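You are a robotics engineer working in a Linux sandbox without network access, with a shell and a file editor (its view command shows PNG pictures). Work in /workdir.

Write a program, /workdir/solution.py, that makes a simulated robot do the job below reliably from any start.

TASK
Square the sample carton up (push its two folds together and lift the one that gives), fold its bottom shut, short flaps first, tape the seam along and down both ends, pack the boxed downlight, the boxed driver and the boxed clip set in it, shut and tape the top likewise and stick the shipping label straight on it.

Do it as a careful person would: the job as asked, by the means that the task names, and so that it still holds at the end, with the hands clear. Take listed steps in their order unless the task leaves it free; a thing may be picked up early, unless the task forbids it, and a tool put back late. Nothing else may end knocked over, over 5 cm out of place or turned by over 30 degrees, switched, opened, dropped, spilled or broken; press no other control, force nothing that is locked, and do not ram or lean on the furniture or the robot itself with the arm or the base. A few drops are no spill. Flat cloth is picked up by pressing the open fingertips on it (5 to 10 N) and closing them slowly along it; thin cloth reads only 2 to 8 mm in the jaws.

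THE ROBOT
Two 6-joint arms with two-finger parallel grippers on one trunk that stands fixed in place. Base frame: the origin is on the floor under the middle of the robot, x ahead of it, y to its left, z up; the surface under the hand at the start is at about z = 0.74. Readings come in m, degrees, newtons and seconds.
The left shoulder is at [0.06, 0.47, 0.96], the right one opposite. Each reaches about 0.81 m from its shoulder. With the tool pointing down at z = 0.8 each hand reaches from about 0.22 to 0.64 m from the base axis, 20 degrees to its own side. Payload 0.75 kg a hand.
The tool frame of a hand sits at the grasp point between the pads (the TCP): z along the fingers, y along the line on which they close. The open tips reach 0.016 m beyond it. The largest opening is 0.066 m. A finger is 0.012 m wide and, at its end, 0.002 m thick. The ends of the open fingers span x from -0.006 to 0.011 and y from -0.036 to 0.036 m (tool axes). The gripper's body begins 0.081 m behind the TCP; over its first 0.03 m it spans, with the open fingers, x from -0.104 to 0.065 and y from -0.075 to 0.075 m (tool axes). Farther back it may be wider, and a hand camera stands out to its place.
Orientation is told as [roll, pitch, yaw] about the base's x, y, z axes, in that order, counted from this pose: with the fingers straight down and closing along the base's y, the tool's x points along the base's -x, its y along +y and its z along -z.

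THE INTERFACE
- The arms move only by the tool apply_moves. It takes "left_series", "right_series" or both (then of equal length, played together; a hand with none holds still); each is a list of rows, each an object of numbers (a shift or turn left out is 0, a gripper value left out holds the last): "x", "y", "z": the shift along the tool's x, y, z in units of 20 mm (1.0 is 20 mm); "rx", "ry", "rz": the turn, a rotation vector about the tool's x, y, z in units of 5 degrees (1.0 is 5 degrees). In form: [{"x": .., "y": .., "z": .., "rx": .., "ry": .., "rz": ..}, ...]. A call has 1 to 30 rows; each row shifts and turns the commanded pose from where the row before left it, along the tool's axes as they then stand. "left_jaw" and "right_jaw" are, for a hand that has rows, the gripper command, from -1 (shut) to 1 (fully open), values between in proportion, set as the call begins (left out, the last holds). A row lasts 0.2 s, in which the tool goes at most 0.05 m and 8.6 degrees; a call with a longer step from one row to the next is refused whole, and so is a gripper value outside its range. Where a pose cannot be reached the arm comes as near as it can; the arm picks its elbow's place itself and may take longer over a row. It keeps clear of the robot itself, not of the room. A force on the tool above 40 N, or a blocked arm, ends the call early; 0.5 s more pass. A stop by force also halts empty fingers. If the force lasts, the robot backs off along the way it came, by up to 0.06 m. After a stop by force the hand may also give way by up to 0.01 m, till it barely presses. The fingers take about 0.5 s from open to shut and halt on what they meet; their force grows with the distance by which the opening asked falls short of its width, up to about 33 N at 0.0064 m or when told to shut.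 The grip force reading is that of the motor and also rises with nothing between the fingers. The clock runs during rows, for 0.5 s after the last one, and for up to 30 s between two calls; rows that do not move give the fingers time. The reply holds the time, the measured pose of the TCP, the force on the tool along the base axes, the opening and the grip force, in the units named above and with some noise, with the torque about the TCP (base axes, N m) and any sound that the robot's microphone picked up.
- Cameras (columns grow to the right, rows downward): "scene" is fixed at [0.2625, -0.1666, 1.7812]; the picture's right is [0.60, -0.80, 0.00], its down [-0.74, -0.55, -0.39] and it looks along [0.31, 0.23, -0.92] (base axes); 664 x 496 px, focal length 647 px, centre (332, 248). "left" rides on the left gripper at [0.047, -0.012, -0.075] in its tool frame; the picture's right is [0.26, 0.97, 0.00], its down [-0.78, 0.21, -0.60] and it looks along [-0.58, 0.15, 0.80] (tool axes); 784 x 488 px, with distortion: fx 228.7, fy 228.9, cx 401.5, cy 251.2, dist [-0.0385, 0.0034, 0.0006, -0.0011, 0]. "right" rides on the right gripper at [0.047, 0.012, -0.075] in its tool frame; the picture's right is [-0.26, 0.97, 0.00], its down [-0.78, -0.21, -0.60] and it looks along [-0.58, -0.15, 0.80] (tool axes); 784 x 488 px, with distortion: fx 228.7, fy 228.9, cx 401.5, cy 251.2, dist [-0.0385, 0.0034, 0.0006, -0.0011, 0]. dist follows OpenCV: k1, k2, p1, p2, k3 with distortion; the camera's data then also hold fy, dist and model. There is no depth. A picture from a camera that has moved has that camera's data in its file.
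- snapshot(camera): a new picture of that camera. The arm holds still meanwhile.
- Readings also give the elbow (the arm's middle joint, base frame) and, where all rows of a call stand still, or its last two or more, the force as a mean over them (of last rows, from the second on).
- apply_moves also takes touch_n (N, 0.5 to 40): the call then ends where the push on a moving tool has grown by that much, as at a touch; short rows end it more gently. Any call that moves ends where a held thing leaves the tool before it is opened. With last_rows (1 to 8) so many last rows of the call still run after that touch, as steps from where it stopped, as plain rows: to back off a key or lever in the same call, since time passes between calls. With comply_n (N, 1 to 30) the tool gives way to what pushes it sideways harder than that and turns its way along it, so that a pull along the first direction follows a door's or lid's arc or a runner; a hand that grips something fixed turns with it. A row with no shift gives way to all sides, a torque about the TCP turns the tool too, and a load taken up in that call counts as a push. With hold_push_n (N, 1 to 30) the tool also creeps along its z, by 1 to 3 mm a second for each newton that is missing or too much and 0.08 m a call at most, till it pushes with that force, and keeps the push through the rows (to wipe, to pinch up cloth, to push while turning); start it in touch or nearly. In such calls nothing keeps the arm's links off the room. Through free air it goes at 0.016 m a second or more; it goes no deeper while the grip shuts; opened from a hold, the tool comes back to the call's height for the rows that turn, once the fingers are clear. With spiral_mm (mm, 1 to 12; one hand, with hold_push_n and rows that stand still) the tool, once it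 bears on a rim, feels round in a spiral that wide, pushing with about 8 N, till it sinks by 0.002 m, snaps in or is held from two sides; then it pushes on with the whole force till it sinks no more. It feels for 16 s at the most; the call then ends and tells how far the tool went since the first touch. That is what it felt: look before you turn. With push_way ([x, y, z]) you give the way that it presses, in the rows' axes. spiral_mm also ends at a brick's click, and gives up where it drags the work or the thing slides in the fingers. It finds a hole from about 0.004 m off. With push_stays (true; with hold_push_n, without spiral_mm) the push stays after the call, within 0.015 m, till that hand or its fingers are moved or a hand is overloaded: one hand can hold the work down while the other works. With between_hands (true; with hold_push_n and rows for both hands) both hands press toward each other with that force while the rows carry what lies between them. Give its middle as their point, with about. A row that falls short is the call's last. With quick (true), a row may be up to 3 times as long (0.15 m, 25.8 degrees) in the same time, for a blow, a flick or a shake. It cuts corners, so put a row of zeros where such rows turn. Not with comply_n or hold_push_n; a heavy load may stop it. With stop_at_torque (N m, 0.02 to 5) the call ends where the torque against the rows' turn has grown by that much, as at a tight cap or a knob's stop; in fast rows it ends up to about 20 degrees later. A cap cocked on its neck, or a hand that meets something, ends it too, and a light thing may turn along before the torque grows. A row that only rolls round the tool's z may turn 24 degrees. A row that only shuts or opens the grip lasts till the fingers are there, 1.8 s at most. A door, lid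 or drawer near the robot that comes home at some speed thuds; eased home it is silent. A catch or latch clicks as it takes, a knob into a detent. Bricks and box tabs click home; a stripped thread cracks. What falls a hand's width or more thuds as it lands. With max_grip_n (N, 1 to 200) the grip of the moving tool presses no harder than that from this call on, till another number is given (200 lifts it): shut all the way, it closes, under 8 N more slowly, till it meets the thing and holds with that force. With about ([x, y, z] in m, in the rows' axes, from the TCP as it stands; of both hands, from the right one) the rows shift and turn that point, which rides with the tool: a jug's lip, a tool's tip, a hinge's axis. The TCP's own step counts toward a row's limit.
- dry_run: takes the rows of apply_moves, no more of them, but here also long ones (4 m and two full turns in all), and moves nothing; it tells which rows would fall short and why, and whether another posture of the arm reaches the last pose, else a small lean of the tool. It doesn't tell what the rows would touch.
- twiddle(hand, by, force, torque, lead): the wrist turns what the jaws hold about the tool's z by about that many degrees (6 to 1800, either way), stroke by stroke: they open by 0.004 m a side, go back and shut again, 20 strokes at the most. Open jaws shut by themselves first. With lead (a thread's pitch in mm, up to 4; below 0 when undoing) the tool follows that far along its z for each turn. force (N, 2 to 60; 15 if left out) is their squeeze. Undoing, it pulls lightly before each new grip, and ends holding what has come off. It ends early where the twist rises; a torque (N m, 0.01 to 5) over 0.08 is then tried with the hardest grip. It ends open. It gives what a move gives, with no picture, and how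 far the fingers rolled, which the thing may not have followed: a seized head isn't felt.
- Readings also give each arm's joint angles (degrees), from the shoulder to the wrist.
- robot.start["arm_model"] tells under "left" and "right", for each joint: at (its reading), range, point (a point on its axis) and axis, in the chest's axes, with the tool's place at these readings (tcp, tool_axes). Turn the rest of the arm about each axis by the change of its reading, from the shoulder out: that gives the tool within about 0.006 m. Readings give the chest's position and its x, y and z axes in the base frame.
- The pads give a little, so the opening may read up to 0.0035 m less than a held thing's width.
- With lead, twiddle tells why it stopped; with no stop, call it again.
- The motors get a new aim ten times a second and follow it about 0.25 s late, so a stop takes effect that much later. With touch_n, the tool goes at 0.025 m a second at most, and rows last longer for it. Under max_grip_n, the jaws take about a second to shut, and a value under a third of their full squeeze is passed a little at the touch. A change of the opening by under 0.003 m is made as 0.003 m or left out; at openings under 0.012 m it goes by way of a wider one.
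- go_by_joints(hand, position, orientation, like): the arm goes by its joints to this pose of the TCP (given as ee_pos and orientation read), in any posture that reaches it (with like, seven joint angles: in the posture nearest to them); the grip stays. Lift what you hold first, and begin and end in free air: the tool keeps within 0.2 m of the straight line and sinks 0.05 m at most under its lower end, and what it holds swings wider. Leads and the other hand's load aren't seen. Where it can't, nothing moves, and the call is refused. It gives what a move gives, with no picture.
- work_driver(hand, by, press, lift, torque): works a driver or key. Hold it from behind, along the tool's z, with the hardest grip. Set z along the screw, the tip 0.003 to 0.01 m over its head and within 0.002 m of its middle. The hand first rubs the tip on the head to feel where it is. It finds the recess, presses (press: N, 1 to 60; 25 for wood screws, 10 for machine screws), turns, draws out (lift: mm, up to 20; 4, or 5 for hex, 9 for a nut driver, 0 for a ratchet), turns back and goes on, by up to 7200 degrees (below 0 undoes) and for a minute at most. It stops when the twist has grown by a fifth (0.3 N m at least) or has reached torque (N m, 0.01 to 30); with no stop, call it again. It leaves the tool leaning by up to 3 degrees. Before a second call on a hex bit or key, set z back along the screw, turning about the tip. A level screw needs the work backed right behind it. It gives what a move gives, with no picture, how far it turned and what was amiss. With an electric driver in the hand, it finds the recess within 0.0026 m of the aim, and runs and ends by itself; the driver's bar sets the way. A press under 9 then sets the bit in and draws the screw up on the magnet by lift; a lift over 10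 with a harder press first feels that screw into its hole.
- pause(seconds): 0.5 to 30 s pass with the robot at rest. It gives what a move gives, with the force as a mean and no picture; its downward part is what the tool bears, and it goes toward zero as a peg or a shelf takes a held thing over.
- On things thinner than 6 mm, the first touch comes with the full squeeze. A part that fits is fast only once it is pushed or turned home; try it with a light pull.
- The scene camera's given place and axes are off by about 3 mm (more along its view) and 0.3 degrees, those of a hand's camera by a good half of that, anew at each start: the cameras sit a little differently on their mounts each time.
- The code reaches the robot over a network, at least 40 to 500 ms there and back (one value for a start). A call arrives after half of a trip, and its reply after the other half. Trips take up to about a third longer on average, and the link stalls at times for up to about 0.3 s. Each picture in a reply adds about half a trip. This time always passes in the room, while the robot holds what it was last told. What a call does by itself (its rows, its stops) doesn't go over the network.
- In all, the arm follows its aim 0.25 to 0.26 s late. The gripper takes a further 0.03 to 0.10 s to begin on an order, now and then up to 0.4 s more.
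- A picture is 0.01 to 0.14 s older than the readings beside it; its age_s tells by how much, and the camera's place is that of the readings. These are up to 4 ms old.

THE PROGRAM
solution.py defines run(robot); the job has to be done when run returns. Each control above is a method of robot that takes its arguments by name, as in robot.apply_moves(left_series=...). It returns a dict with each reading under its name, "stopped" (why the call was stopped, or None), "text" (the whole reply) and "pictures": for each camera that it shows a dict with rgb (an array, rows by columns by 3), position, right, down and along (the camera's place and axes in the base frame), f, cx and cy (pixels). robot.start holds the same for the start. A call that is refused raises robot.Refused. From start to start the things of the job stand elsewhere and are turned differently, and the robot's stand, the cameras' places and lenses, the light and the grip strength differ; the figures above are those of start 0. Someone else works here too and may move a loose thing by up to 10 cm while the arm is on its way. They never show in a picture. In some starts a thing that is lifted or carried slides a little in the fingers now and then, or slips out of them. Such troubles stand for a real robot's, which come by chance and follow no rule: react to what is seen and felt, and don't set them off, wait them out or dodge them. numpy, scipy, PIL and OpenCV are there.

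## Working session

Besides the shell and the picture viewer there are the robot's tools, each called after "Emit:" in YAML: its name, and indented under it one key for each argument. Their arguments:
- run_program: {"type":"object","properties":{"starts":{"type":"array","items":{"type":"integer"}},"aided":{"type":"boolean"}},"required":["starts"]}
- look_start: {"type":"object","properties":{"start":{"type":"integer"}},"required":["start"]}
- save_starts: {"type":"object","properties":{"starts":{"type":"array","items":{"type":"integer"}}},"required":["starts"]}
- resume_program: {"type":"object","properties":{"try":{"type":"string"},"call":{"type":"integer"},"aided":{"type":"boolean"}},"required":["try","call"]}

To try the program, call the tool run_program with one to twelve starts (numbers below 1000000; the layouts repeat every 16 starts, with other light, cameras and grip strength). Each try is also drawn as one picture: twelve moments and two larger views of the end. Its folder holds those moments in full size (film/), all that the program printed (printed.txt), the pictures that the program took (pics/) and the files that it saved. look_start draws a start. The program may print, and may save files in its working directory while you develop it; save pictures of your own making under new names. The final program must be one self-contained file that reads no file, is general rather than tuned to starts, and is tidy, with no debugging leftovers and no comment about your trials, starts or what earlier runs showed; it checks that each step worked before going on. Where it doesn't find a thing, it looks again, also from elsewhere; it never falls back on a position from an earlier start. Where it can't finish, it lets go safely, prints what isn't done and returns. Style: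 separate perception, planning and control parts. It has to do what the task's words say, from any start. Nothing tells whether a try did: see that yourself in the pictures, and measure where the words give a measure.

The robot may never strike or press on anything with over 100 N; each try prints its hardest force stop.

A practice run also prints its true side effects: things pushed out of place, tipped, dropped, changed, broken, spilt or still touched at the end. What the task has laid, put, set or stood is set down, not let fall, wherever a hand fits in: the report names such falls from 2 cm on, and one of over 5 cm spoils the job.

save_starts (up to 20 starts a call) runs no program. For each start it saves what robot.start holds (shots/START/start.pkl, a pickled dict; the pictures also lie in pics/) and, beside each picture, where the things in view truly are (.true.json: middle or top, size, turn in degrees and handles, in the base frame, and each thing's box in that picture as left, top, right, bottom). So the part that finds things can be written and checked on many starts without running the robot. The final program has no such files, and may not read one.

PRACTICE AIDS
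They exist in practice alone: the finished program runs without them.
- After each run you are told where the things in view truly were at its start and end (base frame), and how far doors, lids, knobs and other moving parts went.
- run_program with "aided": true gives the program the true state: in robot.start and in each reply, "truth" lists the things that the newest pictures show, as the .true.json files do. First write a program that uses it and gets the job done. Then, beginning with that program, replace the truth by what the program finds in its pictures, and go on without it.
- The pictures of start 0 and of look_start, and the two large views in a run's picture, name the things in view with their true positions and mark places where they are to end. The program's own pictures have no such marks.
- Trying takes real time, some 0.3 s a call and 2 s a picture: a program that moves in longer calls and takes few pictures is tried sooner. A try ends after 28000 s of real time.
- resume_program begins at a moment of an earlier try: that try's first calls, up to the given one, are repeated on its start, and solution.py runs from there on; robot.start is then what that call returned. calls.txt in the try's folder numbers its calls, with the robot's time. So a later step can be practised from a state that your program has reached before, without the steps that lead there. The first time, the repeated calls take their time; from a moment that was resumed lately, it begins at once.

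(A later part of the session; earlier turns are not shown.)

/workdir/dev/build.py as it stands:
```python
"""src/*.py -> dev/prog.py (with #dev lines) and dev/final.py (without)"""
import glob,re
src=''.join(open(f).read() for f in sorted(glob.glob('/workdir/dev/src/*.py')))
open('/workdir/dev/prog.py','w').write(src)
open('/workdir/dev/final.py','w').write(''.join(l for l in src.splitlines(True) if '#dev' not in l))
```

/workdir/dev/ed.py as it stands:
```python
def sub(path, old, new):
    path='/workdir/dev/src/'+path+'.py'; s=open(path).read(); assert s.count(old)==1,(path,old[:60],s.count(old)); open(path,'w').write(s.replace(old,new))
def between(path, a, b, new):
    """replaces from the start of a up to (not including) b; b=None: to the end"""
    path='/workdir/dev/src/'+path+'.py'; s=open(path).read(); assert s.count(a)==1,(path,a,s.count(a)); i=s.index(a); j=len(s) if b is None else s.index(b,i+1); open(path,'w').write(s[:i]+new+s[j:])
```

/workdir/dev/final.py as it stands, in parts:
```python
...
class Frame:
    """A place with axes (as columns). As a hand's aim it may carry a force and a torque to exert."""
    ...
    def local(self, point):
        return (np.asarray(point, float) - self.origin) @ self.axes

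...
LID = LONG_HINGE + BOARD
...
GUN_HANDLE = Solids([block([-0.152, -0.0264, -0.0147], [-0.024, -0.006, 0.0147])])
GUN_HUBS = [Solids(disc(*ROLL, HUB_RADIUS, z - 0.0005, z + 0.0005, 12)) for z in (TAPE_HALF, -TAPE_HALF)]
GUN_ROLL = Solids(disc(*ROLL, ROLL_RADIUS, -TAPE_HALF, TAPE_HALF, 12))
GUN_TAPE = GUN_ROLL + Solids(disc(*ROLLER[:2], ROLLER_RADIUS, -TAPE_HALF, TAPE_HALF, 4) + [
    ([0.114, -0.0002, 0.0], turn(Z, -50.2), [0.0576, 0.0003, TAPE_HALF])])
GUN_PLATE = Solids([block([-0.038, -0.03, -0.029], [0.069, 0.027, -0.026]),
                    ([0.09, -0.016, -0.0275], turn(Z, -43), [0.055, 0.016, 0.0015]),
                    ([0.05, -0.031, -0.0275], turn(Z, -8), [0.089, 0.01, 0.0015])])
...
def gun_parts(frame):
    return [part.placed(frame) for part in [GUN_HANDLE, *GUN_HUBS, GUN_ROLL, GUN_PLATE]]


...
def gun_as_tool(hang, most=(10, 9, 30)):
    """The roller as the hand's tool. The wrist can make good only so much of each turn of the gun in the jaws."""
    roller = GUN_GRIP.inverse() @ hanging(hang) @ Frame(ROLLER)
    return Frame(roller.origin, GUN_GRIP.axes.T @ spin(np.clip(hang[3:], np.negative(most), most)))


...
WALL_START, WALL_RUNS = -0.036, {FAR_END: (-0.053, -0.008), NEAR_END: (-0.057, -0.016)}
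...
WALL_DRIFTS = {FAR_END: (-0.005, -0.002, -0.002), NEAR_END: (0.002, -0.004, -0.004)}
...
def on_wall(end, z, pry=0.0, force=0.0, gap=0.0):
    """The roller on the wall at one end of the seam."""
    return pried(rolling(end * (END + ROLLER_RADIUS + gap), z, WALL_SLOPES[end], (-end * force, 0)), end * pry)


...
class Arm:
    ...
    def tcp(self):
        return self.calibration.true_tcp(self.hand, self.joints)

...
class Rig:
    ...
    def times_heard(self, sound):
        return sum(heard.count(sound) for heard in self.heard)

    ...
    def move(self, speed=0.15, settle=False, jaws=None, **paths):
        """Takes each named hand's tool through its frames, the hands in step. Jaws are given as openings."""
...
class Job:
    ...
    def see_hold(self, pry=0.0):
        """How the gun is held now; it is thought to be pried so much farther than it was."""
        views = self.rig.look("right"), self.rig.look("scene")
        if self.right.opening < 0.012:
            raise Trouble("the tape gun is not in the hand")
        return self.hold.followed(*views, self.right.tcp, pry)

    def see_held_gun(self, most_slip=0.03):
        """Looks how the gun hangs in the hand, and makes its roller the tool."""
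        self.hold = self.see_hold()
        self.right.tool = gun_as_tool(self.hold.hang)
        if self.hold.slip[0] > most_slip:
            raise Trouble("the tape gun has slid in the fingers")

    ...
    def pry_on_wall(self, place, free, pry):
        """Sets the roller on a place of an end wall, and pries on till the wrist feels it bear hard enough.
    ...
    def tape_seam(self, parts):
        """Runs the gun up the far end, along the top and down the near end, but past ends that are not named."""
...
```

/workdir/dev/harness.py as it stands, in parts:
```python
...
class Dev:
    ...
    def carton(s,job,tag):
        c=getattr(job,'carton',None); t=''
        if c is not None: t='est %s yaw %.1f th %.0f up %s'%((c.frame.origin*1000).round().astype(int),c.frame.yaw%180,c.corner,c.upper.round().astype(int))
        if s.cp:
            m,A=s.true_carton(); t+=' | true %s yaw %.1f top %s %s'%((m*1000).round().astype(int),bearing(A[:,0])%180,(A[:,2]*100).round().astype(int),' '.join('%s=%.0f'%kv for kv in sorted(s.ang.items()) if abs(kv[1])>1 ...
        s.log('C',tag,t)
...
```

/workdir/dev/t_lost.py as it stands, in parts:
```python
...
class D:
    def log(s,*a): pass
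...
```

```bash
cd /workdir; sed -n 470,870p dev/src/60_job.py
```

```text
        if barred:
            self.approach("right", wedge, WIDEST)
            rig.move(right=wedge[1:2], settle=True)
            rig.move(right=wedge[2:], speed=0.03)
            DEV.peek(self, "wedged")  #dev
        rig.move(left=bend[:1], speed=0.06, settle=True)
        rig.grip("left", 0.0)
        self.expected = [self.carton.with_flaps(*np.maximum(self.carton.upper[SHORT], 87), 0, 38)]
        rig.move(left=bend[:5], speed=0.03)
        if barred:
            rig.grip("right", 0.03)
            rig.move(right=wedge[1::-1] + [wedge[0].shifted(0.12 * frame.axes[:, 1])], speed=0.08)
        rig.move(left=bend[5:], speed=0.03)
        DEV.peek(self, "onward")  #dev
        rig.wait(40)
        rig.move(left=bend[:3:-1], speed=0.04)
        rig.grip("left", 0.03)
        rig.move(left=[frame @ pinching_far_flap(42, 0.07)], speed=0.06)
        self.park(*HANDS)
        self.see_carton()
        if self.carton.upper[3] < 25:
            raise Trouble("the long flap does not stay bent")

    def come_to_flap(self, hand, near, fold):
        near = [self.carton.frame @ tips for tips in near]
        self.approach(hand, near + fold, WIDEST if hand == "left" else 0.0)
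        self.rig.move(**{hand: near}, settle=True)

    def fold_long_flaps(self):
        """Folds both long flaps shut, and leaves the left hand holding them."""
        rig = self.rig
        if self.carton.upper[2] < 15:
            self.place_carton(self.work, SEAM)
        if self.carton.upper[3] < 25:
            self.bend_far_flap()
        frame, (first, pairs) = self.carton.frame, plan_long_flaps()
        first, fold = [frame @ tips for tips in first], placed(frame, pairs)
        self.come_to_flap("left", way_to_flap(on_far_flap, 25), first + fold["left"])
        self.expected = [self.carton.with_flaps(90, 90, *long) for long in ((90, 90), (40, 90), (90, 45), (45, 45))]
        rig.move(left=first + fold["left"][:1], speed=0.03)
        DEV.peek(self, "first")  #dev
        self.come_to_flap("right", way_to_flap(on_near_flap), fold["right"])
        rig.move(**fold, speed=0.03)
        DEV.peek(self, "longs")  #dev
        rig.press(-Z, left=frame @ holding_seam(13))
        rig.move(right=[self.right.aim.pushing().shifted(frame.axes @ [-0.03, 0.09, 0.09])])
        self.park("right")
        self.see_carton()
        DEV.hands(self, "held")  #dev
        self.check_shut()

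    def check_shut(self):
        if min(self.carton.upper[LONG]) < SHUT:
            self.expected = [self.carton.with_flaps(90, 90, 45, 45)]
            raise Trouble("the long flaps are not shut")

    # ---- taping

    def seal(self):
        """Shuts the long flaps and tapes them, and tapes again what is then seen to be bare."""
        if min(self.carton.upper[LONG]) < SHUT:
            self.fold_long_flaps()
            DEV.here(self, "tape")  #dev
        bare = self.see_seam() if self.left.parked else SEAM_PARTS
        for _ in range(3):
            if bare:
                self.tape_seam(bare)
                bare = self.see_seam()
                DEV.here(self, "again %s" % bare) if bare else None  #dev
        if bare:
            print("Not done: some of a seam is still bare")

    def plan_gun_lift(self):
        """How the gun can be taken from where it lies, or None."""
        def spare(lift):
            path = lift.taking()
            return max((self.right.spare(path, joints) for joints in self.right.postures(path[0])[1:]), default=0.0)

        lifts = (GunLift(self.scene.gun, *lean, sweep) for lean in GUN_LEANS for sweep in GUN_SWEEPS)
        lift = first_good(lifts, spare, 6.0)
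        DEV.log("   lift", lift.lean, lift.pitch, lift.sweep, spare(lift))  #dev
        return lift if spare(lift) > 1 else None

    def come_over_gun(self):
        """Opens the right hand above the gun, and sees from there that it still lies as it did."""
        known = self.scene.gun
        self.rig.grip("right", WIDEST)
        if not is_near(known, self.see_gun(self.rig.look_around("right")), 0.015, 10):
            raise Trouble("the tape gun has been moved")
        self.gun_home = self.gun_home or self.scene.gun

    def bring_gun(self, goal):
        """Sees to it that the gun lies on its plate at a place, however and wherever it has come to rest."""
        rig, arm = self.rig, self.right
        for _ in range(8):
            gun = self.see_gun()
            if gun.axes[2, 2] > 0.5 and is_near(gun, goal, 0.025, 15):
                return
            moves = plan_gun_moves(gun, goal, self.scene.obstacles(but="gun") + self.carton.solids())
            path, force = next((move for move in moves if arm.best_spare(move[0]) > 3), (None, 0))
            if path is None:
                raise OutOfReach("the tape gun lies so that it cannot be taken")
            DEV.log("   MOVE GUN", force, len(path), path[1].origin * 1000, path[1].axes[:, 2])  #dev
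            self.approach("right", path)
            self.come_over_gun()
            rig.move(right=[path[0], path[1].pushing().shifted(-0.04 * path[1].axes[:, 2])], settle=True,
                     jaws={"right": GUN_OPENING if force else 0.0})
            rig.move(right=path[1:2], speed=0.06)
            if force:
                rig.grip("right", 0.0, force)
            rig.move(right=path[1:-1], speed=0.05)
            DEV.peek(self, "slid", "gun", cam="right")  #dev
            if force:
                rig.grip("right", GUN_OPENING)
            rig.move(right=path[-1:])
            self.park("right")
        raise Trouble("the tape gun cannot be brought to its place")

    def take_gun(self):
        """Takes the gun by its handle, with the wrist flipped. One that does not lie handy is first brought to lie so."""
        rig, arm, gun = self.rig, self.right, self.see_gun()
        if not (gun.axes[2, 2] > 0.5 and is_near(gun, self.gun_start, 0.12, 40) and self.plan_gun_lift()):
            self.bring_gun(self.gun_start)
        lift = self.plan_gun_lift()
        if lift:
            rig.swing("right", arm.postures(lift.grip(0.13))[1])
            self.come_over_gun()
            lift = self.gun_lift = self.plan_gun_lift()
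        if not lift:
            raise OutOfReach("the tape gun lies so that it cannot be taken")
        rig.move(right=[lift.grip(0.13), lift.grip(0.06)], settle=True, jaws={"right": GUN_OPENING})
        rig.move(right=[lift.grip()] * 3, speed=0.06)
        DEV.hands(self, "at gun")  #dev
        rig.grip("right", 0.0)
        self.hold, arm.tool = Hold(lift.hang), gun_as_tool(lift.hang, 90)
        arm.load, arm.weight, arm.weight_centre = "tape gun", GUN_WEIGHT, GUN_GRIP.local(GUN_BALANCE)
        rig.move(right=lift.rollers(), speed=0.1)
        self.see_held_gun()

    def return_gun(self):
        """Sees to it that the gun lies where it was taken from."""
        if self.right.load:
            self.put_gun_back()
            self.park("right")
        self.bring_gun(self.gun_home)

    def put_gun_back(self):
        """Lays the gun down as it was taken up. It is looked at once more over its place, as it may have slid."""
        rig, arm, lift = self.rig, self.right, self.gun_lift
        away = [self.carton.frame @ roller for roller in plan_leaving_seam()]
        ahead = self.carton.frame.local(arm.aim.origin)
        if ahead[1] < 0.1:
            rise = arm.aim.pushing().shifted(Z * max(0.0, LID + 0.04 - ahead[2]))
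            rig.move(right=[rise] + away[1 if ahead[0] > 0 else 2:])
        for stops in (1, 2):
            self.see_held_gun(math.inf)
            DEV.gun(self, "back")  #dev
            arm.tool = FINGERTIP
            ways = (replace(lift, sweep=sweep, lean=lift.lean + more).laying(self.hold.hang)
                    for more in (0, 4) for sweep in GUN_SWEEPS)
            path = first_good(ways, arm.spare, 4.0)
            DEV.log("   lay", arm.spare(path))  #dev
            rig.move(right=path[:stops], settle=stops == 2)
        rig.move(right=path[2:], speed=0.06)
        self.scene.gun = lift.gun
        arm.unload()
        rig.move(right=[arm.aim] * 2)
        rig.grip("right", GUN_OPENING)
        rig.move(right=[arm.aim.shifted(0.13 * Z).turned(turn(lift.gun.axes[:, 0], 6) @ turn(lift.gun.axes[:, 1], -6))])

    def pry_on_wall(self, place, free, pry):
        """Sets the roller on a place of an end wall, and pries on till the wrist feels it bear hard enough.
        Gives the pry that it took, or None if the roller has slipped off."""
        frame, end, z = place
        arm, most = self.right, 0.0
        while True:
            self.rig.move(right=[frame @ on_wall(end, z, pry, 4.5)] * 2, speed=0.025)
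            borne = end * (arm.torque - free) @ arm.tcp.axes[:, 2]
            DEV.log("      pry %.1f borne %.2f op %.1f" % (pry, borne, arm.opening * 1000))  #dev
            if borne < max(most - 0.2, 0.02 * pry - 0.1):
                return None
            if borne > WALL_TORQUES[end] or pry >= MOST_PRY:
                return pry
            most, pry = max(most, borne), min(pry + min(1 + 6 * (WALL_TORQUES[end] - borne), 3.5), MOST_PRY)

    def tape_wall(self, end):
        """Presses the roller on an end wall, anew if it is seen to wander off, and rolls it down and up that wall."""
        rig = self.rig
        for tried, drift in enumerate(WALL_DRIFTS[end], 1):
            self.see_held_gun()
            frame, z, rolled = self.carton.frame @ Frame(-drift * Y), WALL_START, False
            rig.move(right=[frame @ on_wall(end, z, gap=0.011)], speed=0.05, settle=True)
            DEV.gun(self, "ready")  #dev
            rig.heard.clear()  #dev
            free = self.right.torque
            pry = self.pry_on_wall((frame, end, z), free, 2.0)
            DEV.gun(self, "z %.0f pry %d rips %d" % (z * 1000, pry or -1, rig.times_heard("rip")), ())  #dev
            if pry:
                roller = self.right.tcp @ gun_as_tool(self.see_hold(-0.75 * end * pry).hang)
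                _, aside, height = self.carton.frame.local(roller.origin) - LID * Z
                DEV.gun(self, "seen %.0f %.0f" % (aside * 1000, height * 1000), ())  #dev
                rolled = abs(aside + WALL_DRIFTS[end][-1]) < 0.011 or tried == len(WALL_DRIFTS[end])
            for stop in WALL_RUNS[end] if rolled else ():
                if pry:
                    z = stop + np.clip(WALL_START - height, -0.008, 0.008)
                    pry = self.pry_on_wall((frame, end, z), free, pry)
                    DEV.gun(self, "run %.0f p%d rips %d" % (z * 1000, pry or -1, rig.times_heard("rip")))  #dev
            rig.move(right=[frame @ on_wall(end, z, 3, gap=0.012)], speed=0.05)
            if rolled:
                return

    def land_on_top(self):
        """Presses the roller on the seam close to its far end, and gives the carton's frame as it is felt."""
        rig, frame = self.rig, self.carton.frame
        for inside in (0.016, 0.028):
            rig.move(right=[frame @ on_top(-END - 0.018, gap=0.012, slope=95), frame @ on_top(inside - END, gap=0.012)], speed=0.08)
            self.see_held_gun()
            rig.move(right=[frame @ on_top(inside - END, gap=0.008)], speed=0.05, settle=True)
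            lower = rig.press(-Z, right=frame @ on_top(inside - END, 9))["right"]
            DEV.gun(self, "on top %.0f" % (lower * 1000))  #dev
            if lower < 0.012:
                return frame.shifted(-lower * Z)
        raise Trouble("the roller slips off the carton's edge")

    def tape_top(self):
        """Runs the roller along the seam. The left hand gives way to it once the tape holds the flaps."""
        rig, arm, frame = self.rig, self.right, self.carton.frame
        rig.heard.clear()  #dev
        seam = self.land_on_top()
        rig.move(right=[seam @ on_top(-0.04, 9)], speed=0.03)
        DEV.gun(self, "third rips %d" % rig.times_heard("rip"))  #dev
        rig.move(left=[frame @ holding_seam(0).shifted([0.01, 0, 0.02]), frame @ holding_aside(up=0.02)], settle=True)
        rig.press(-Z, left=frame @ holding_aside(8))
        rig.move(right=[seam @ on_top(END - 0.04, 9)], speed=0.03)
        height = arm.aim.origin[2]
        self.see_held_gun()
        seam = seam.shifted(Z * (arm.aim.origin[2] - height))
        rig.move(right=[seam @ on_top(END - 0.002, 9)], speed=0.03)
        DEV.gun(self, "end rips %d" % rig.times_heard("rip"))  #dev
        rig.move(right=[frame @ on_top(END - 0.002, gap=0.01)], speed=0.05)

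    def hold_seam(self):
        frame = self.carton.frame
        way = [frame @ holding_seam(0).shifted(up * Z) for up in (0.09, 0.015)]
        self.approach("left", way + [frame @ holding_aside()], WIDEST)
        self.rig.move(left=way[1:], settle=True)
        self.rig.press(-Z, left=frame @ holding_seam(13))

    def tape_seam(self, parts):
        """Runs the gun up the far end, along the top and down the near end, but past ends that are not named."""
        rig = self.rig
        if self.left.parked:
            self.hold_seam()
        try:
            self.persist(self.take_gun, ("right",))
        finally:
            self.expected = [self.carton.with_flaps(90, 90, *long) for long in ((90, 90), (45, 90), (90, 45), (45, 45))]
        frame = self.carton.frame
        rig.move(right=[frame @ on_wall(FAR_END, 0.03, gap=0.04)])
        if FAR_END in parts:
            rig.move(right=[frame @ on_wall(FAR_END, WALL_START, gap=0.015)])
            self.tape_wall(FAR_END)
        self.tape_top()
        if NEAR_END in parts:
            rig.move(left=[self.left.aim.pushing(-18 * Z)], speed=0.03)
            rig.move(right=[frame @ on_wall(NEAR_END, z, gap=gap) for z, gap in ((0.018, 0.005), (0.0, 0.015), (WALL_START, 0.015))], speed=0.08)
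            self.tape_wall(NEAR_END)
        rig.move(right=[frame @ plan_leaving_seam()[0]], speed=0.08)
        rig.move(left=[frame @ holding_aside(up=up) for up in (0.0, 0.06)])
        self.park("left")
        with suppress(Trouble):
            self.persist(self.return_gun, ("right",))

    # ---- packing

    def pack(self, name):
        """Packs a box, unless it has slipped into the carton already, and sees that it is in there."""
        if seen_inside(self.rig.look_around(), self.carton, name) < 0.3:
            self.place_carton(choose_packing_place(self.scene), 180)
            self.put_in(name, *self.plan_putting_in(name))
            inside = seen_inside(self.rig.look_around("left"), self.carton, name)
            DEV.things("inside %.2f" % inside, "boxed")  #dev
            self.park("left")
            if inside < 0.3:
                raise Trouble(f"the {name} is not to be seen in the carton")
        del self.scene.boxes[name]

    def plan_putting_in(self, name):
        """The grip on a box and its turn in the carton. A box that does not lie handy is first set so."""
        for _ in range(3):
            plan = plan_packing(self.see_box(name), name, self.carton, self.scene.obstacles(but=name) + self.carton.solids())
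            if plan:
                return plan
            zone = Solids([block([-0.17, -0.15, -0.1], [0.17, 0.15, 0.1])]).placed(self.carton.frame)
            if not (self.set_aside(name, zone) or self.draw_in(name)):
                break
            self.park("left")
        raise OutOfReach(f"the {name} cannot be taken so that it goes into the carton")

    def put_in(self, name, grip, turned):
        rig = self.rig
        self.pick_box("left", name, grip)
        rig.move(left=[over_carton(self.left.aim)])
        self.see_carton()
        size = self.scene.boxes[name].size
        way_in = plan_way_in(self.carton, berth(self.carton, name, size, turned) @ grip)
        rig.move(left=carrying("left", self.left.aim, way_in[0], size, grip))
        rig.move(left=way_in[1:2], speed=0.06, settle=True)
        rig.move(left=way_in[2:], speed=0.04)
        DEV.peek(self, "in", name)  #dev
        rig.grip("left", size[1] + 0.007)
        self.left.unload()
        rig.move(left=way_in[2:3], speed=0.05)
        if name == "downlight":
            shove = plan_shoving(self.carton, way_in[-1])
            rig.move(left=shove[:1], speed=0.05)
            rig.move(left=shove[1:], speed=0.04, jaws={"left": 0.0})
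            way_in = plan_way_in(self.carton, shove[-1])
        rig.move(left=way_in[1::-1], speed=0.08)

    # ---- the label

    def take_label(self):
        """Peels the label off its feeder, and makes the hinge of its pinched third the tool."""
        rig, arm = self.rig, self.right
        grip = self.label_grip = plan_label_grip(arm, self.scene, self.carton)
        lay = [frame @ grip.tips for frame in grip.laying(self.carton.frame @ LABEL_PLACE)]
        self.approach("right", grip.taking(self.scene.label) + grip.peeling(self.scene.label) + lay, LABEL_OPENING)
        known, self.scene.label = self.scene.label, self.see_label(self.scene.label, rig.look_around("right"))
        if norm(self.scene.label.origin - known.origin) > 0.015:
            raise Trouble("the label has been moved")
        take = grip.taking(self.scene.label)
        rig.move(right=take[:3], speed=0.1, settle=True)
        rig.move(right=take[3:], speed=0.04, settle=True)
        DEV.peek(self, "at label", "shipping")  #dev
        rig.grip("right", 0.0)
        rig.move(right=grip.peeling(self.scene.label), speed=0.04)
        arm.tool = FINGERTIP @ grip.tips.inverse()

    def lay_label(self):
        """Lays the label along the carton's top, beside the seam. The left hand holds it there while the right one leaves."""
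        rig, arm = self.rig, self.right
        self.take_label()
        self.see_carton()
        grip, place = self.label_grip, self.carton.frame @ LABEL_PLACE
        lay = grip.laying(place)
        rig.move(right=lay[:2], speed=0.1, settle=True)
        find = partial(fit_held_label, held=arm.pose, droops=LABEL_DROOPS, screen=self.carton.solids())
        arm.tool = arm.tcp.inverse() @ self.search("label in the hand", find, place.origin)
        DEV.things("held, goal %s %.1f" % ((place.origin * 1000).round(), place.yaw), "shipping")  #dev
        rig.move(right=lay[1:2], speed=0.04, settle=True)
        rig.move(right=lay[2:], speed=0.02)
        arm.unload()
        self.dab(place, [(THIRD, 0.0), (0.01, 0.0), (0.028, 0.0)])
        rig.grip("right", 0.012)
        leave = grip.leaving(arm.aim)
        rig.move(right=leave[:2], speed=0.02)
        DEV.peek(self, "out", "shipping")  #dev
        rig.move(right=leave[2:])
        self.park("right")

    def press_label(self):
        self.dab(self.carton.frame @ LABEL_PLACE, [(x * THIRD, y) for y in (0.0, 0.024, -0.024) for x in (0, -1.1, 1.1)])
        self.rig.move(left=[self.left.aim.pushing().shifted(0.07 * Z)])
        self.park("left")
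        self.see_carton()
        label = self.see_label(self.carton.frame @ LABEL_PLACE)
        if abs(wrap(label.yaw - self.carton.frame.yaw, 180)) > 8:
            raise Trouble("the label lies askew")

    def dab(self, label, spots):
        """Presses the left fingertips on one spot of the label after another, and stays on the last."""
        rig = self.rig
        if self.left.parked:
            self.approach("left", [dabbing(label, *spots[0], up=0.08), dabbing(label, THIRD), dabbing(label, -THIRD)], 0.0)
        else:
            rig.move(left=[self.left.aim.pushing().shifted(0.012 * Z)], speed=0.04)
        rig.move(left=[dabbing(label, *spots[0], up=0.012)], settle=True)
        label = label.shifted(-Z * rig.press(-Z, left=dabbing(label, *spots[0], 8))["left"])
        path = [self.left.aim]
        for spot in spots[1:]:
            path += [path[-1].pushing().shifted(0.01 * Z), dabbing(label, *spot, up=0.01)] + [dabbing(label, *spot, 8)] * 3
        rig.move(left=path[1:], speed=0.04)


def run(robot):
    job = Job(robot)
    steps = job.steps()
    for done, (_, step) in enumerate(steps):
        try:
            job.persist(step)
        except Exception:
            print("Not done:", "; ".join(words for words, _ in steps[done:]))
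            return
    print("The carton is packed, taped and labelled.")
```

```bash
cd /workdir; cat dev/src/47_plan_tape.py; grep -n "GUN\|gun" dev/src/20_shapes.py | head -40
```

```text
# ======================================================================================
# Planning: the tape gun. While it is held, the right arm's tool is the gun's frame moved to its roller.
# ======================================================================================

GUN_WEIGHT, GUN_BALANCE, GUN_OPENING = 4.5, np.array([0.02, -0.01, 0.0]), 0.044
GUN_NOSE = np.array([0.147, -0.058, -GUN_HALF_WIDTH])
LIGHT_GRIP, FULL_GRIP = 12, 200
GUN_LEANS, GUN_SWEEPS = ((7, 7), (10, 7), (13, 7), (13, 3), (16, 0)), (-20, -35, -50, -65)


@dataclass
class GunLift:
    """How the lying gun is taken up and laid back.

    The hand leans sideways to keep the forearm off its stop, and pitches to allow for the gun's sag. The gun
    rolls up from its side with its nose near the table, and sweeps round meanwhile to spare the wrist.
    """
    gun: Frame
    lean: float
    pitch: float
    sweep: float

    def grip(self, up=0.0):
        tilt = turn(X, self.lean + 50 * up) @ turn(Y, self.pitch - 50 * up)
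        return self.gun @ GUN_GRIP.shifted(up * Z).turned(tilt) @ FINGERTIP

    @property
    def hang(self):
        """How the gun hangs in the hand as it is gripped."""
        return np.r_[ZERO, rotvec((turn(X, self.lean) @ turn(Y, self.pitch)).T)]

    def rollers(self):
        def rolled(share, up):
            axes = turn(Z, self.sweep * share) @ self.gun.axes @ turn(Y, 28 * share) @ turn(X, 58 * share)
            return Frame(self.gun.at(GUN_NOSE) + up * Z, axes) @ Frame(ROLLER - GUN_NOSE)

        return [rolled(k / 10, min(0.01, 0.005 * k)) for k in range(11)] + [rolled(1.2, 0.05), rolled(1.45, 0.15)]

    def taking(self):
        """The fingertips' path down to the handle and up with the gun."""
        fingers = gun_as_tool(self.hang, 90).inverse() @ FINGERTIP
        return [self.grip(0.13), self.grip(0.06)] + [roller @ fingers for roller in self.rollers()]

    def laying(self, hang):
        """The fingertips' path that lays the gun back. It has slid in the jaws, but squares itself as it rolls."""
        held, lying = gun_as_tool(hang), gun_as_tool(self.hang + hang * [1, 0, 0, 0, 0, 0], 90)
        return [roller.shifted(0.002 * Z) @ held.blend(lying, done).inverse() @ FINGERTIP
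                for roller, done in zip(self.rollers()[::-1], np.r_[0, 0, np.linspace(0, 1, 11)])]


def is_clear(tips, obstacles):
    """Whether the right arm has a posture for these fingertips in which the hand touches nothing."""
    tcp = tips @ FINGERTIP.inverse()
    return bool(joint_solutions("right", tcp)) and obstacles.distance(tcp.at(OPEN_HAND)).min() > 0.003


def gun_courses(gun, goal, obstacles, shares):
    """Level frames through which the lying gun slides to a goal, or by these shares of the shift and the turn."""
    start, body = place_of(gun), GUN_BULK.placed(standing(*gun.origin[:2], 0, gun.yaw).inverse() @ gun)
    for moved, turned in shares:
        end = start + np.r_[moved * (goal.origin[:2] - start[:2]), turned * wrap(goal.yaw - gun.yaw)]
        for course in plan_slides(body, start, end, obstacles, [(0, -0.07, 0.07)] * 2)[:2]:
            yield [resting_gun(*place) for place in [start] + course]


def plan_gun_slides(gun, goal, obstacles):
    """Paths of the fingertips that pinch the handle from above and slide the gun."""
    aside = math.copysign(1, gun.axes[2, 2]) * GUN_GRIP.origin[1]
    grips = [Frame([along, aside, -0.014], turn(X, roll) @ turn(Y, pitch) @ turn(Z, back) @ DOWN)
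             for roll in (0, 14, -14) for back in (0, 180)
             for along, pitch in ((-0.06, 0), (-0.06, -20), (-0.045, -40), (-0.12, 0), (-0.085, 20), (-0.135, 30))]
    grips = [grip for grip in grips if is_clear(resting_gun(*place_of(gun)) @ grip, obstacles)]
    for course in gun_courses(gun, goal, obstacles, ((1, 1), (1, 0.5), (0.5, 0.5), (0.6, 0.15))) if grips else ():
        yield from ([frame @ grip for frame in course] for grip in grips)


def strokes(points, gun, push=ZERO):
    """Paths of the shut fingertips through points, with the hand leaning toward its shoulder and clear of the gun."""
    toward = bearing(shoulder("right") - points[0])
    for lean, aside, back in itertools.product((0, 20, 35, 45, 55), (0, 30, -30), (0, 180)):
        axes = leaning(toward + aside, lean, toward + aside + back)
        if GUN_BULK.placed(gun).distance((Frame(points[0] + 0.01 * Z, axes) @ FINGERTIP.inverse()).at(SHUT_HAND)).min() > 0:
            yield [Frame(point, axes, push) for point in points]


def plan_gun_drags(gun, goal, obstacles):
    """For a gun whose handle is out of reach: paths on which the fingertips press on its side and draw it nearer."""
    for course, along in itertools.product(gun_courses(gun, goal, obstacles, ((1, 0), (0.5, 0))), (0.03, 0.07)):
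        yield from strokes([frame.at([along, 0.0, TAPE_HALF + 0.002]) for frame in course], gun, -12 * Z)


def plan_gun_tippings(gun):
    """For a gun that stands on edge: paths on which the fingertips tip it over on to its plate."""
    for spot in (gun.at([*ROLL, 0]) + 0.035 * Z, gun.at(ROLLER)):
        if spot[2] > TABLE + 0.08:
            yield from strokes([spot + side * gun.axes[:, 2] for side in (0.05, -0.04)], gun)


def plan_gun_turnings(gun):
    """For a gun on its wrong side: paths that lift it by the handle's end till it hangs, and lay it down the other way."""
    level = standing(*gun.origin[:2], TABLE, gun.yaw + 180)
    stops = ((0.125, 0.022, 15), (0.096, 0.14, 10), (0.03, 0.23, 0), (0.03, 0.315, -5), (0.07, 0.315, 45), (0.07, 0.275, 45),
             (0.015, 0.25, 35), (-0.06, 0.195, 20), (-0.108, 0.12, 10), (-0.125, 0.031, 0))
    for back, roll in itertools.product((0, 180), (0, 10, -10)):
        yield [level @ Frame([x, GUN_GRIP.origin[1], z], turn(Y, -pitch) @ turn(X, roll) @ turn(Z, back) @ DOWN) @ FINGERTIP
               for x, z, pitch in stops]


def plan_gun_moves(gun, goal, obstacles):
    """The next move that brings a gun nearer to lying at its goal, as choices: each a path and a force to pinch with."""
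    if abs(gun.axes[2, 2]) < 0.5:
        choices = [(plan_gun_tippings(gun), 0)]
    else:
        over = gun.axes[2, 2] < 0
        goal = goal.turned(turn(Z, 180 * over))
        arrived = is_near(resting_gun(*place_of(gun)), goal, 0.05, 25)
        choices = [(plan_gun_turnings(gun), LIGHT_GRIP)] if over and arrived else []
        choices += [(plan_gun_slides(gun, goal, obstacles), FULL_GRIP), (plan_gun_drags(gun, goal, obstacles), 0)]
    for paths, force in choices:
        for path in paths:
            if all(is_clear(tips, obstacles) for tips in path[::-1]):
                yield [hover_over(path[0].pushing()).shifted(0.03 * Z)] + path + [hover_over(path[-1].pushing())], force


def gun_as_tool(hang, most=(10, 9, 30)):
    """The roller as the hand's tool. The wrist can make good only so much of each turn of the gun in the jaws."""
    roller = GUN_GRIP.inverse() @ hanging(hang) @ Frame(ROLLER)
    return Frame(roller.origin, GUN_GRIP.axes.T @ spin(np.clip(hang[3:], np.negative(most), most)))


def rolling(x, z, slope, push=(0, 0)):
    """The roller in the carton's frame, z above the shut flaps. The handle rises toward +x with the slope."""
    return Frame([x, 0, LID + z], turn(Z, 180) @ turn(Y, slope) @ np.column_stack([X, Z, -Y]), [push[0], 0, push[1]])


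def pried(roller, angle):
    """The aim for a roller that the hand presses on by turning the gun about the grip."""
    grip = Frame(GUN_GRIP.origin - ROLLER)
    return (roller @ grip @ Frame(axes=turn(Z, angle)) @ grip.inverse()).pushing(roller.push)


# The near wall takes no steeper gun: the strip of tape that runs down to the roller would lean on its edge.
WALL_SLOPES = {FAR_END: 110.0, NEAR_END: 35.0}
# Heights on an end wall: where the roller is first pressed on, and to which it then runs.
WALL_START, WALL_RUNS = -0.036, {FAR_END: (-0.053, -0.008), NEAR_END: (-0.057, -0.016)}
# How far sideways of its aim the roller ends at the first, second and third press, as the handle shifts in the jaws.
WALL_DRIFTS = {FAR_END: (-0.005, -0.002, -0.002), NEAR_END: (0.002, -0.004, -0.004)}
# The torque about the grip with which the roller bears hard enough for the tape to stick, and the widest pry.
WALL_TORQUES, MOST_PRY = {FAR_END: 0.86, NEAR_END: 0.68}, 23.0


def on_wall(end, z, pry=0.0, force=0.0, gap=0.0):
    """The roller on the wall at one end of the seam."""
    return pried(rolling(end * (END + ROLLER_RADIUS + gap), z, WALL_SLOPES[end], (-end * force, 0)), end * pry)


def on_top(x, force=0.0, gap=0.0, slope=80.0):
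    """The roller on the seam. At this slope it lies right under the grip, so the push does not pry."""
    return rolling(x, ROLLER_RADIUS + gap, slope, (0, -force))


def plan_leaving_seam():
    """Up from the far wall and back over the carton. The gun leans, so that the wrist stays bent."""
    return [rolling(x, 0.06, slope).shifted(y * Y).turned(turn(X, lean))
            for x, y, slope, lean in ((END + 0.04, 0, 50, -20), (0.0, 0.08, 75, -20), (-0.08, 0.16, 70, 0))]


def holding_aside(force=0.0, up=0.0):
    """The open left fingertips on the far flap, leaning out of the gun's way."""
    return Frame([0.03, -0.064, LID + 0.003 + up], leaning(-90, 30, 270), -force * Z)


def plan_end_views(carton, end):
    """Poses from which the hand at that end of the seam sees the tape on the wall and on the top."""
    eyes = [carton.frame.at([end * out, -end * aside, LID + up]) for out, aside, up in ((0.26, 0.17, 0.15), (0.24, 0.07, 0.14))]
    return [peering(eye, carton.frame.at([end * END, 0.0, LID]), 120 + 45 * end) for eye in eyes]
190:# The tape gun about the middle of its bulk: x from handle to roller, y toward the roll, z across the tape.
191:GUN_HALF_WIDTH = 0.029
192:GUN_GRIP = Frame([-0.05, -0.0162, -0.008], turn(Z, 180) @ DOWN)
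195:GUN_HANDLE = Solids([block([-0.152, -0.0264, -0.0147], [-0.024, -0.006, 0.0147])])
196:GUN_HUBS = [Solids(disc(*ROLL, HUB_RADIUS, z - 0.0005, z + 0.0005, 12)) for z in (TAPE_HALF, -TAPE_HALF)]
197:GUN_ROLL = Solids(disc(*ROLL, ROLL_RADIUS, -TAPE_HALF, TAPE_HALF, 12))
198:GUN_TAPE = GUN_ROLL + Solids(disc(*ROLLER[:2], ROLLER_RADIUS, -TAPE_HALF, TAPE_HALF, 4) + [
200:GUN_PLATE = Solids([block([-0.038, -0.03, -0.029], [0.069, 0.027, -0.026]),
203:GUN_BULK = GUN_HANDLE + GUN_ROLL + Solids([block([-0.03, -0.03, -0.029], [0.09, 0.01, 0.025]),
206:GUN_RESTS = [Frame(height * Z, turn(Y, -pitch) @ turn(X, roll))
207:             for height, pitch, roll in ((GUN_HALF_WIDTH, 0, 0), (0.027, 3.6, 180), (0.049, 20.5, -90), (0.045, 7, 90))]
211:    """The gun against where it would be if ideally held, after a shift along its axes and a turn about the grip."""
212:    return Frame(GUN_GRIP.origin, spin(slip[3:])) @ Frame(slip[:3] - GUN_GRIP.origin)
215:def resting_gun(x, y, yaw, rest=GUN_RESTS[0]):
```

```bash
cd /workdir; cat dev/tl.sh; dev/tl.sh "102_start37" | cut -c1-190 | head -60; sed -n 188,235p dev/src/20_shapes.py
```

```text
#!/bin/bash
# tl.sh RUN_startN : compact taping log
python3 - "$@" <<'P'
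import re,sys,glob
for d in sorted(sum((glob.glob('/workdir/runs/'+a) for a in sys.argv[1:]),[])):
    out=['##',d.split('/')[-1]]; pr=[]
    for l in open(d+'/log.txt'):
        l=re.sub(r' +',' ',l).replace('[ ','[').replace(' ]',']'); call=l.split('/')[0]
        m=re.search(r' pry (\S+) borne (\S+) op (\S+)',l)
        if m: pr.append(m.groups())
        m=re.search(r' G (.*?) true \[(.*?)\]',l)
        if m:
            tag=m[1].split(); p=[int(v) for v in m[2].split()]; at='(%d %d)'%tuple(p[1:]); b=''
            if pr: b='%s%s@%d'%(pr[0][1][1:]+'>' if len(pr)>1 and tag[0]=='run' else '',pr[-1][1].lstrip('0'),float(pr[-1][0])); op=pr[-1][2]; pr=[]
            if tag[0]=='ready': out.append('\n  %s%s %s'%('F' if p[0]<0 else 'N',call,at))
            elif tag[0]=='z': out.append('%s op%s'%(b,op)+(' OFF' if tag[3]=='-1' else ''))
            elif tag[0]=='seen': out.append('saw %s %s %s'%(tag[1],tag[2],at))
            elif tag[0]=='run': out.append('| %s %s'%(b,at)+(' OFF' if tag[2]=='p-1' else ''))
            elif tag[0] in('on','end'): out.append('T%s'%at)
        m=re.search(r' seam \[(.*?)\] \[(.*?)\] \[(.*?)\]',l)
        if m: out.append('\n  => [%s] %d [%s]'%(m[1],min(map(int,m[2].split())),m[3]))
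        if 'TROUBLE' in l: out.append('\n  '+l[:150].strip())
    print(' '.join(out))
P
## 102_start37 
  F303 (5 -38) .86@18 op26.8 saw -5 -37 (-11 -39) | .75>.99@20 (-10 -51) | .74>.95@22 (-8 -14) T(2 8) T(-11 9) 
  N363 (-20 -33) .70@15 op26.6 saw -2 -47 (-9 -46) | .44>.80@17 (-10 -52) | .58>.76@19 (-11 -21) 
  => [38 38 46] 47 [0 0 0] T(-8 9) T(-10 9) 
  N489 (-16 -36) .76@16 op27.4 saw 10 -52 (-4 -52) | .57>.69@18 (-5 -54) | .63>.88@19 (-4 -24) 
  => [42 40 48] 47 [0 84 81] T(-5 8) T(-9 9) 
  N618 (-17 -33) .74@15 op27.6 saw -6 -50 (-12 -48) | .38>.89@18 (-15 -53) | .61>.91@19 (-17 -17) 
  => [39 39 44] 48 [0 85 82] 
  F972 (1 -34) .89@18 op26.6 saw -5 -42 (-5 -40) | .48>.93@21 (-7 -45) | .72>1.04@23 (-5 -6) T(-1 9) T(1 9) 
  N1031 (-11 -32) .71@14 op26.9 saw 1 -50 (-4 -47) | .43>.72@16 (-2 -57) | .70@16 (2 -24) 
  => [43 42 47] 47 [6 67 63] T(-6 8) T(-9 8) 
  N1157 (-10 -37) .72@16 op28.1 saw 4 -53 (-5 -51) | .47>.89@18 (-10 -52) | .70@18 (-8 -19) 
  => [48 41 46] 47 [78 72 61]


# The tape gun about the middle of its bulk: x from handle to roller, y toward the roll, z across the tape.
GUN_HALF_WIDTH = 0.029
GUN_GRIP = Frame([-0.05, -0.0162, -0.008], turn(Z, 180) @ DOWN)
ROLLER, ROLLER_RADIUS = np.array([0.1425, -0.0515, 0.0]), 0.011
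ROLL, ROLL_RADIUS, HUB_RADIUS, TAPE_HALF = (0.0365, 0.0102), 0.053, 0.036, 0.025
GUN_HANDLE = Solids([block([-0.152, -0.0264, -0.0147], [-0.024, -0.006, 0.0147])])
GUN_HUBS = [Solids(disc(*ROLL, HUB_RADIUS, z - 0.0005, z + 0.0005, 12)) for z in (TAPE_HALF, -TAPE_HALF)]
GUN_ROLL = Solids(disc(*ROLL, ROLL_RADIUS, -TAPE_HALF, TAPE_HALF, 12))
GUN_TAPE = GUN_ROLL + Solids(disc(*ROLLER[:2], ROLLER_RADIUS, -TAPE_HALF, TAPE_HALF, 4) + [
    ([0.114, -0.0002, 0.0], turn(Z, -50.2), [0.0576, 0.0003, TAPE_HALF])])
GUN_PLATE = Solids([block([-0.038, -0.03, -0.029], [0.069, 0.027, -0.026]),
                    ([0.09, -0.016, -0.0275], turn(Z, -43), [0.055, 0.016, 0.0015]),
                    ([0.05, -0.031, -0.0275], turn(Z, -8), [0.089, 0.01, 0.0015])])
GUN_BULK = GUN_HANDLE + GUN_ROLL + Solids([block([-0.03, -0.03, -0.029], [0.09, 0.01, 0.025]),
                                           block([0.09, -0.063, -0.029], [0.154, -0.015, 0.027])])
# How it can rest: on its plate as it should, on its other side, upside down on its roll, and upright on its roller.
GUN_RESTS = [Frame(height * Z, turn(Y, -pitch) @ turn(X, roll))
             for height, pitch, roll in ((GUN_HALF_WIDTH, 0, 0), (0.027, 3.6, 180), (0.049, 20.5, -90), (0.045, 7, 90))]


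def hanging(slip):
    """The gun against where it would be if ideally held, after a shift along its axes and a turn about the grip."""
    return Frame(GUN_GRIP.origin, spin(slip[3:])) @ Frame(slip[:3] - GUN_GRIP.origin)


def resting_gun(x, y, yaw, rest=GUN_RESTS[0]):
    return standing(x, y, TABLE, yaw) @ rest


# The label about its middle, x pointing along it toward its feeder.
THIRD, LABEL_HALF = 0.038, np.array([0.057, 0.038, 0.0002])
LABEL = Solids([block(-LABEL_HALF, LABEL_HALF)])
FEEDER_HEIGHT = 0.075
FEEDER = Solids([block([-0.034, -0.06, -FEEDER_HEIGHT], [0.086, 0.06, 0.0])])


def drooping_label(held, droops):
    """The label as it hangs from its first third, which is given by the frame at its inner end."""
    second = held @ Frame(axes=turn(Y, droops[0]))
    thirds = (held @ Frame(-THIRD * X), second, second @ Frame(THIRD * X, turn(Y, droops[1])))
    return Solids((third.at(X * THIRD / 2), third.axes, LABEL_HALF * [1 / 3, 1, 1]) for third in thirds)


# The leaflet about the middle of its foot; it leans back along x.
LEAFLET_HALF = 0.21
LEAFLET = Solids([block([0.0, -LEAFLET_HALF, 0.0], [0.05, LEAFLET_HALF, 0.32])]).placed(Frame(axes=turn(Y, 33)))
```

```bash
cd /workdir; cat dev/exp/drops.py; cat dev/stub.py; cat dev/t_lost.py; cat dev/t_slide.py
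```

```text
import sys; sys.path.insert(0,'/workdir/dev')
import harness
from prog import *
def drops(job,dev,mark):
    rig=job.rig; rng=np.random.default_rng(int(abs(rig.calibration.numbers[0])*1e6))
    for k in range(3):
        job.persist(job.take_gun,('right',))
        F=upright_carton(0.385,-0.04,SEAM,90,closed_below=bool(rng.integers(2))).frame
        home=job.right.aim; back=rng.random()<0.6
        far=F@plan_leaving_seam()[2] if back else F@on_wall(FAR_END,0.03,gap=0.04)
        a,b=(far,home) if back else (home,far); u=rng.uniform(0.1,0.8)
        if back: rig.move(right=[far])
        rig.move(right=[a.blend(b,u)])
        dev.log('DROP',back,'%.2f'%u,job.right.pose.origin*1000)
        call=rig.call
        def loose(name,**kw):
            rig.call=call; del rig.__dict__['call']
            return call(name,max_grip_n=1,right_jaw=-1,**kw)
        rig.call=loose
        try: rig.move(right=[b]*4); rig.wait(2)
        except Trouble as e: pass
        rig.call('apply_moves',right_series=[{}],max_grip_n=200)
        job.right.unload(); job.let_go('right')
        rig.look_around(); job.tour('right',lookouts('right',np.array([0.6,-0.7,TABLE])))
        dev.things('LANDED','gun'); mark('landed')
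        job.persist(job.return_gun,('right',),tries=2)
        dev.things('BACK','gun')
def run(robot): harness.run(robot,steps=1,extra=drops)
import sys; sys.path.insert(0,'/workdir/dev')
import harness
def run(robot): harness.run(robot,tries=3)
from off import *
import multiprocessing as mp
class D:
    def log(s,*a): pass
def one(d):
    prog.DEV=D(); out=[]
    r=Run(d); L=[l for l in open(d+'/log.txt')]
    for l in L:
        if 'LANDED' not in l: continue
        c=int(l.split('/')[0]); c0=max(int(x.split('/')[0]) for x in L if 'DROP' in x and int(x.split('/')[0])<c)
        vs=[r.view(i) for i,m in enumerate(r.meta) if c0<m['call']<=c]; S=r.job.scene; screen=S.obstacles(but='gun')
        res=[]
        for V in (vs[:3],vs):
            t=time.time(); prog.DEV.fit=None; g=find_gun(V,place_of(r.job.gun_start),screen) or find_gun(V,screen=screen); f=prog.DEV.fit
            res.append('%s (%.0fs)'%(g and ((g.origin*1000).round(),round(g.yaw),round(g.axes[2,2]),f.matched,f.expected),time.time()-t))
        out.append('%s %s | %s'%(d[-8:],l.strip().split('gun')[1],res))
    return out
if __name__=='__main__':
    for o in mp.Pool(2).map(one,sorted(d for p in sys.argv[1:] for d in glob.glob('/workdir/runs/%s*'%p)),1): print('\n'.join(o))
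from dry import *
LANDED=[(705,-605,70,0),(726,-328,157,0),(715,-637,128,0),(739,-622,149,0),(638,-133,142,0),(471,-711,102,1),(694,-704,119,1),(781,-648,134,2)]
prog.DEV=Quiet()
def after(cur,path,force):
    if abs(cur.axes[2,2])<0.5:
        way=path[-2].origin-path[1].origin; way/=norm(way)
        return resting_gun(*(cur.origin[:2]+0.04*way[:2]),cur.yaw),'tip'
    if force==LIGHT_GRIP: return resting_gun(*cur.origin[:2],cur.yaw+180),'flip'
    if force: return path[-2]@path[1].inverse()@cur,'slide'
    return cur.shifted(path[-2].origin-path[1].origin),'drag'
for k in map(int,sys.argv[1].split(',')):
    job=DryJob(k); sc=job.scene; job.work=choose_work_place(sc); sc.boxes={}; C=upright_carton(*job.work,SEAM,90,[90]*4); obs=sc.obstacles(but='gun')+C.solids(); home=sc.gun; res=[]
    for x,y,yaw,w in LANDED:
        cur=resting_gun(x/1000,y/1000,yaw,GUN_RESTS[w]); P=GUN_BULK.placed(cur).skin(0.02)
        if obs.distance(P).min()<0.003: res.append('x'); continue
        t0=time.time(); out=[]
        for _ in range(8):
            if cur.axes[2,2]>0.5 and is_near(cur,home,.025,15): break
            m=next((p for p in plan_gun_moves(cur,home,obs) if job.right.best_spare(p[0])>3),None)
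            if m is None: out.append('NONE'); break
            cur,what=after(cur,*m); out.append(what)
        res.append('+'.join(out)+'(%.0f)'%(time.time()-t0))
    print(k,(place_of(home)*[1e3,1e3,1]).round(),*res,flush=True)
```

```bash
cd /workdir; ./py dev/t_lost.py 101 > /tmp/lost_before.txt 2>&1; cat > /tmp/e.py <<'E'
from ed import *
# near wall
between('47_plan_tape','# Heights on an end wall','# How far sideways','''# Heights on an end wall: where the roller is first pressed on, and to which it then runs.
WALL_STARTS = {FAR_END: -0.036, NEAR_END: -0.028}
WALL_RUNS = {FAR_END: (-0.053, -0.008), NEAR_END: (-0.057, -0.032, -0.012)}
''')
between('47_plan_tape','# The torque about the grip','\n\ndef on_wall','''# The torque about the grip with which the roller is to bear at the first, second and third taping; the widest pry.
WALL_TORQUES, MOST_PRY = (0.85, 0.93, 1.0), 23.0
''')
between('60_job','    def pry_on_wall','    def land_on_top','''    def pry_on_wall(self, place, free, pry, torque):
        """Sets the roller on a place of an end wall, and pries on till the wrist bears that much torque more than when free.

        Gives the pry that it took, or None if the roller has slipped off.
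        """
        frame, end, z = place
        arm, most = self.right, 0.0
        while True:
            self.rig.move(right=[frame @ on_wall(end, z, pry, 4.5)] * 2, speed=0.025)
            borne = end * (arm.torque - free) @ arm.tcp.axes[:, 2]
            DEV.log("      pry %.1f borne %.2f op %.1f" % (pry, borne, arm.opening * 1000))  #dev
            if borne < max(most - 0.2, 0.02 * pry - 0.1):
                return None
            if borne > torque or pry >= MOST_PRY:
                return pry
            most, pry = max(most, borne), min(pry + min(1 + 6 * (torque - borne), 3.5), MOST_PRY)

    def tape_wall(self, end, torque):
        """Presses the roller on an end wall, anew if it is seen to wander off, and rolls it down and up that wall."""
        rig = self.rig
        for tried, drift in enumerate(WALL_DRIFTS[end], 1):
            self.see_held_gun()
            frame, z, rolled = self.carton.frame @ Frame(-drift * Y), WALL_STARTS[end], False
            rig.move(right=[frame @ on_wall(end, z, gap=0.011)], speed=0.05, settle=True)
            DEV.gun(self, "ready")  #dev
            rig.heard.clear()  #dev
            free = self.right.torque
            pry = self.pry_on_wall((frame, end, z), free, 2.0, torque)
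            DEV.gun(self, "z %.0f pry %d rips %d" % (z * 1000, pry or -1, rig.times_heard("rip")), ())  #dev
            if pry:
                roller = self.right.tcp @ gun_as_tool(self.see_hold(-0.75 * end * pry).hang)
                _, aside, height = self.carton.frame.local(roller.origin) - LID * Z
                DEV.gun(self, "seen %.0f %.0f" % (aside * 1000, height * 1000), ())  #dev
                rolled = abs(aside + WALL_DRIFTS[end][-1]) < 0.011 or tried == len(WALL_DRIFTS[end])
            for stop in WALL_RUNS[end] if rolled else ():
                if pry:
                    z = stop + np.clip(WALL_STARTS[end] - height, -0.008, 0.016 if end == NEAR_END else 0.008)
                    pry = self.pry_on_wall((frame, end, z), free, pry, torque)
                    DEV.gun(self, "run %.0f p%d rips %d" % (z * 1000, pry or -1, rig.times_heard("rip")))  #dev
            rig.move(right=[frame @ on_wall(end, z, 3, gap=0.012)], speed=0.05)
            if rolled:
                return

''')
sub('60_job','''        for _ in range(3):
            if bare:
                self.tape_seam(bare)''','''        for torque in WALL_TORQUES:
            if bare:
                self.tape_seam(bare, torque)''')
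sub('60_job','def tape_seam(self, parts):','def tape_seam(self, parts, torque):')
sub('60_job','''on_wall(FAR_END, WALL_START, gap=0.015)])
            self.tape_wall(FAR_END)''','''on_wall(FAR_END, WALL_STARTS[FAR_END], gap=0.015)])
            self.tape_wall(FAR_END, torque)''')
sub('60_job','''            rig.move(right=[frame @ on_wall(NEAR_END, z, gap=gap) for z, gap in ((0.018, 0.005), (0.0, 0.015), (WALL_START, 0.015))], speed=0.08)
            self.tape_wall(NEAR_END)''','''            round_edge = ((0.018, 0.005), (0.0, 0.015), (WALL_STARTS[NEAR_END], 0.015))
            rig.move(right=[frame @ on_wall(NEAR_END, z, gap=gap) for z, gap in round_edge], speed=0.08)
            self.tape_wall(NEAR_END, torque)''')
# gun model, lenient second pass
sub('30_perception','[GUN_HANDLE, *GUN_HUBS, GUN_ROLL, GUN_PLATE]','[GUN_HANDLE, *GUN_HUBS, GUN_TAPE, GUN_PLATE]')
E
./py /tmp/e.py; python3 dev/build.py; grep -n "WALL_START\b\|WALL_TORQ\|tape_wall\|tape_seam" dev/*.py | grep -v "prog.py\|final.py"; ./py dev/t_lost.py 101 > /tmp/lost_after.txt 2>&1; paste -d'\n' /tmp/lost_before.txt /tmp/lost_after.txt | sed 's/array//g;s/  */ /g;s/\.,/,/g' | cut -c1-230
```

```text
Still running in the background as job /tmp/bash_jobs.1000/c0f25a139efe (pid 21232).
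```

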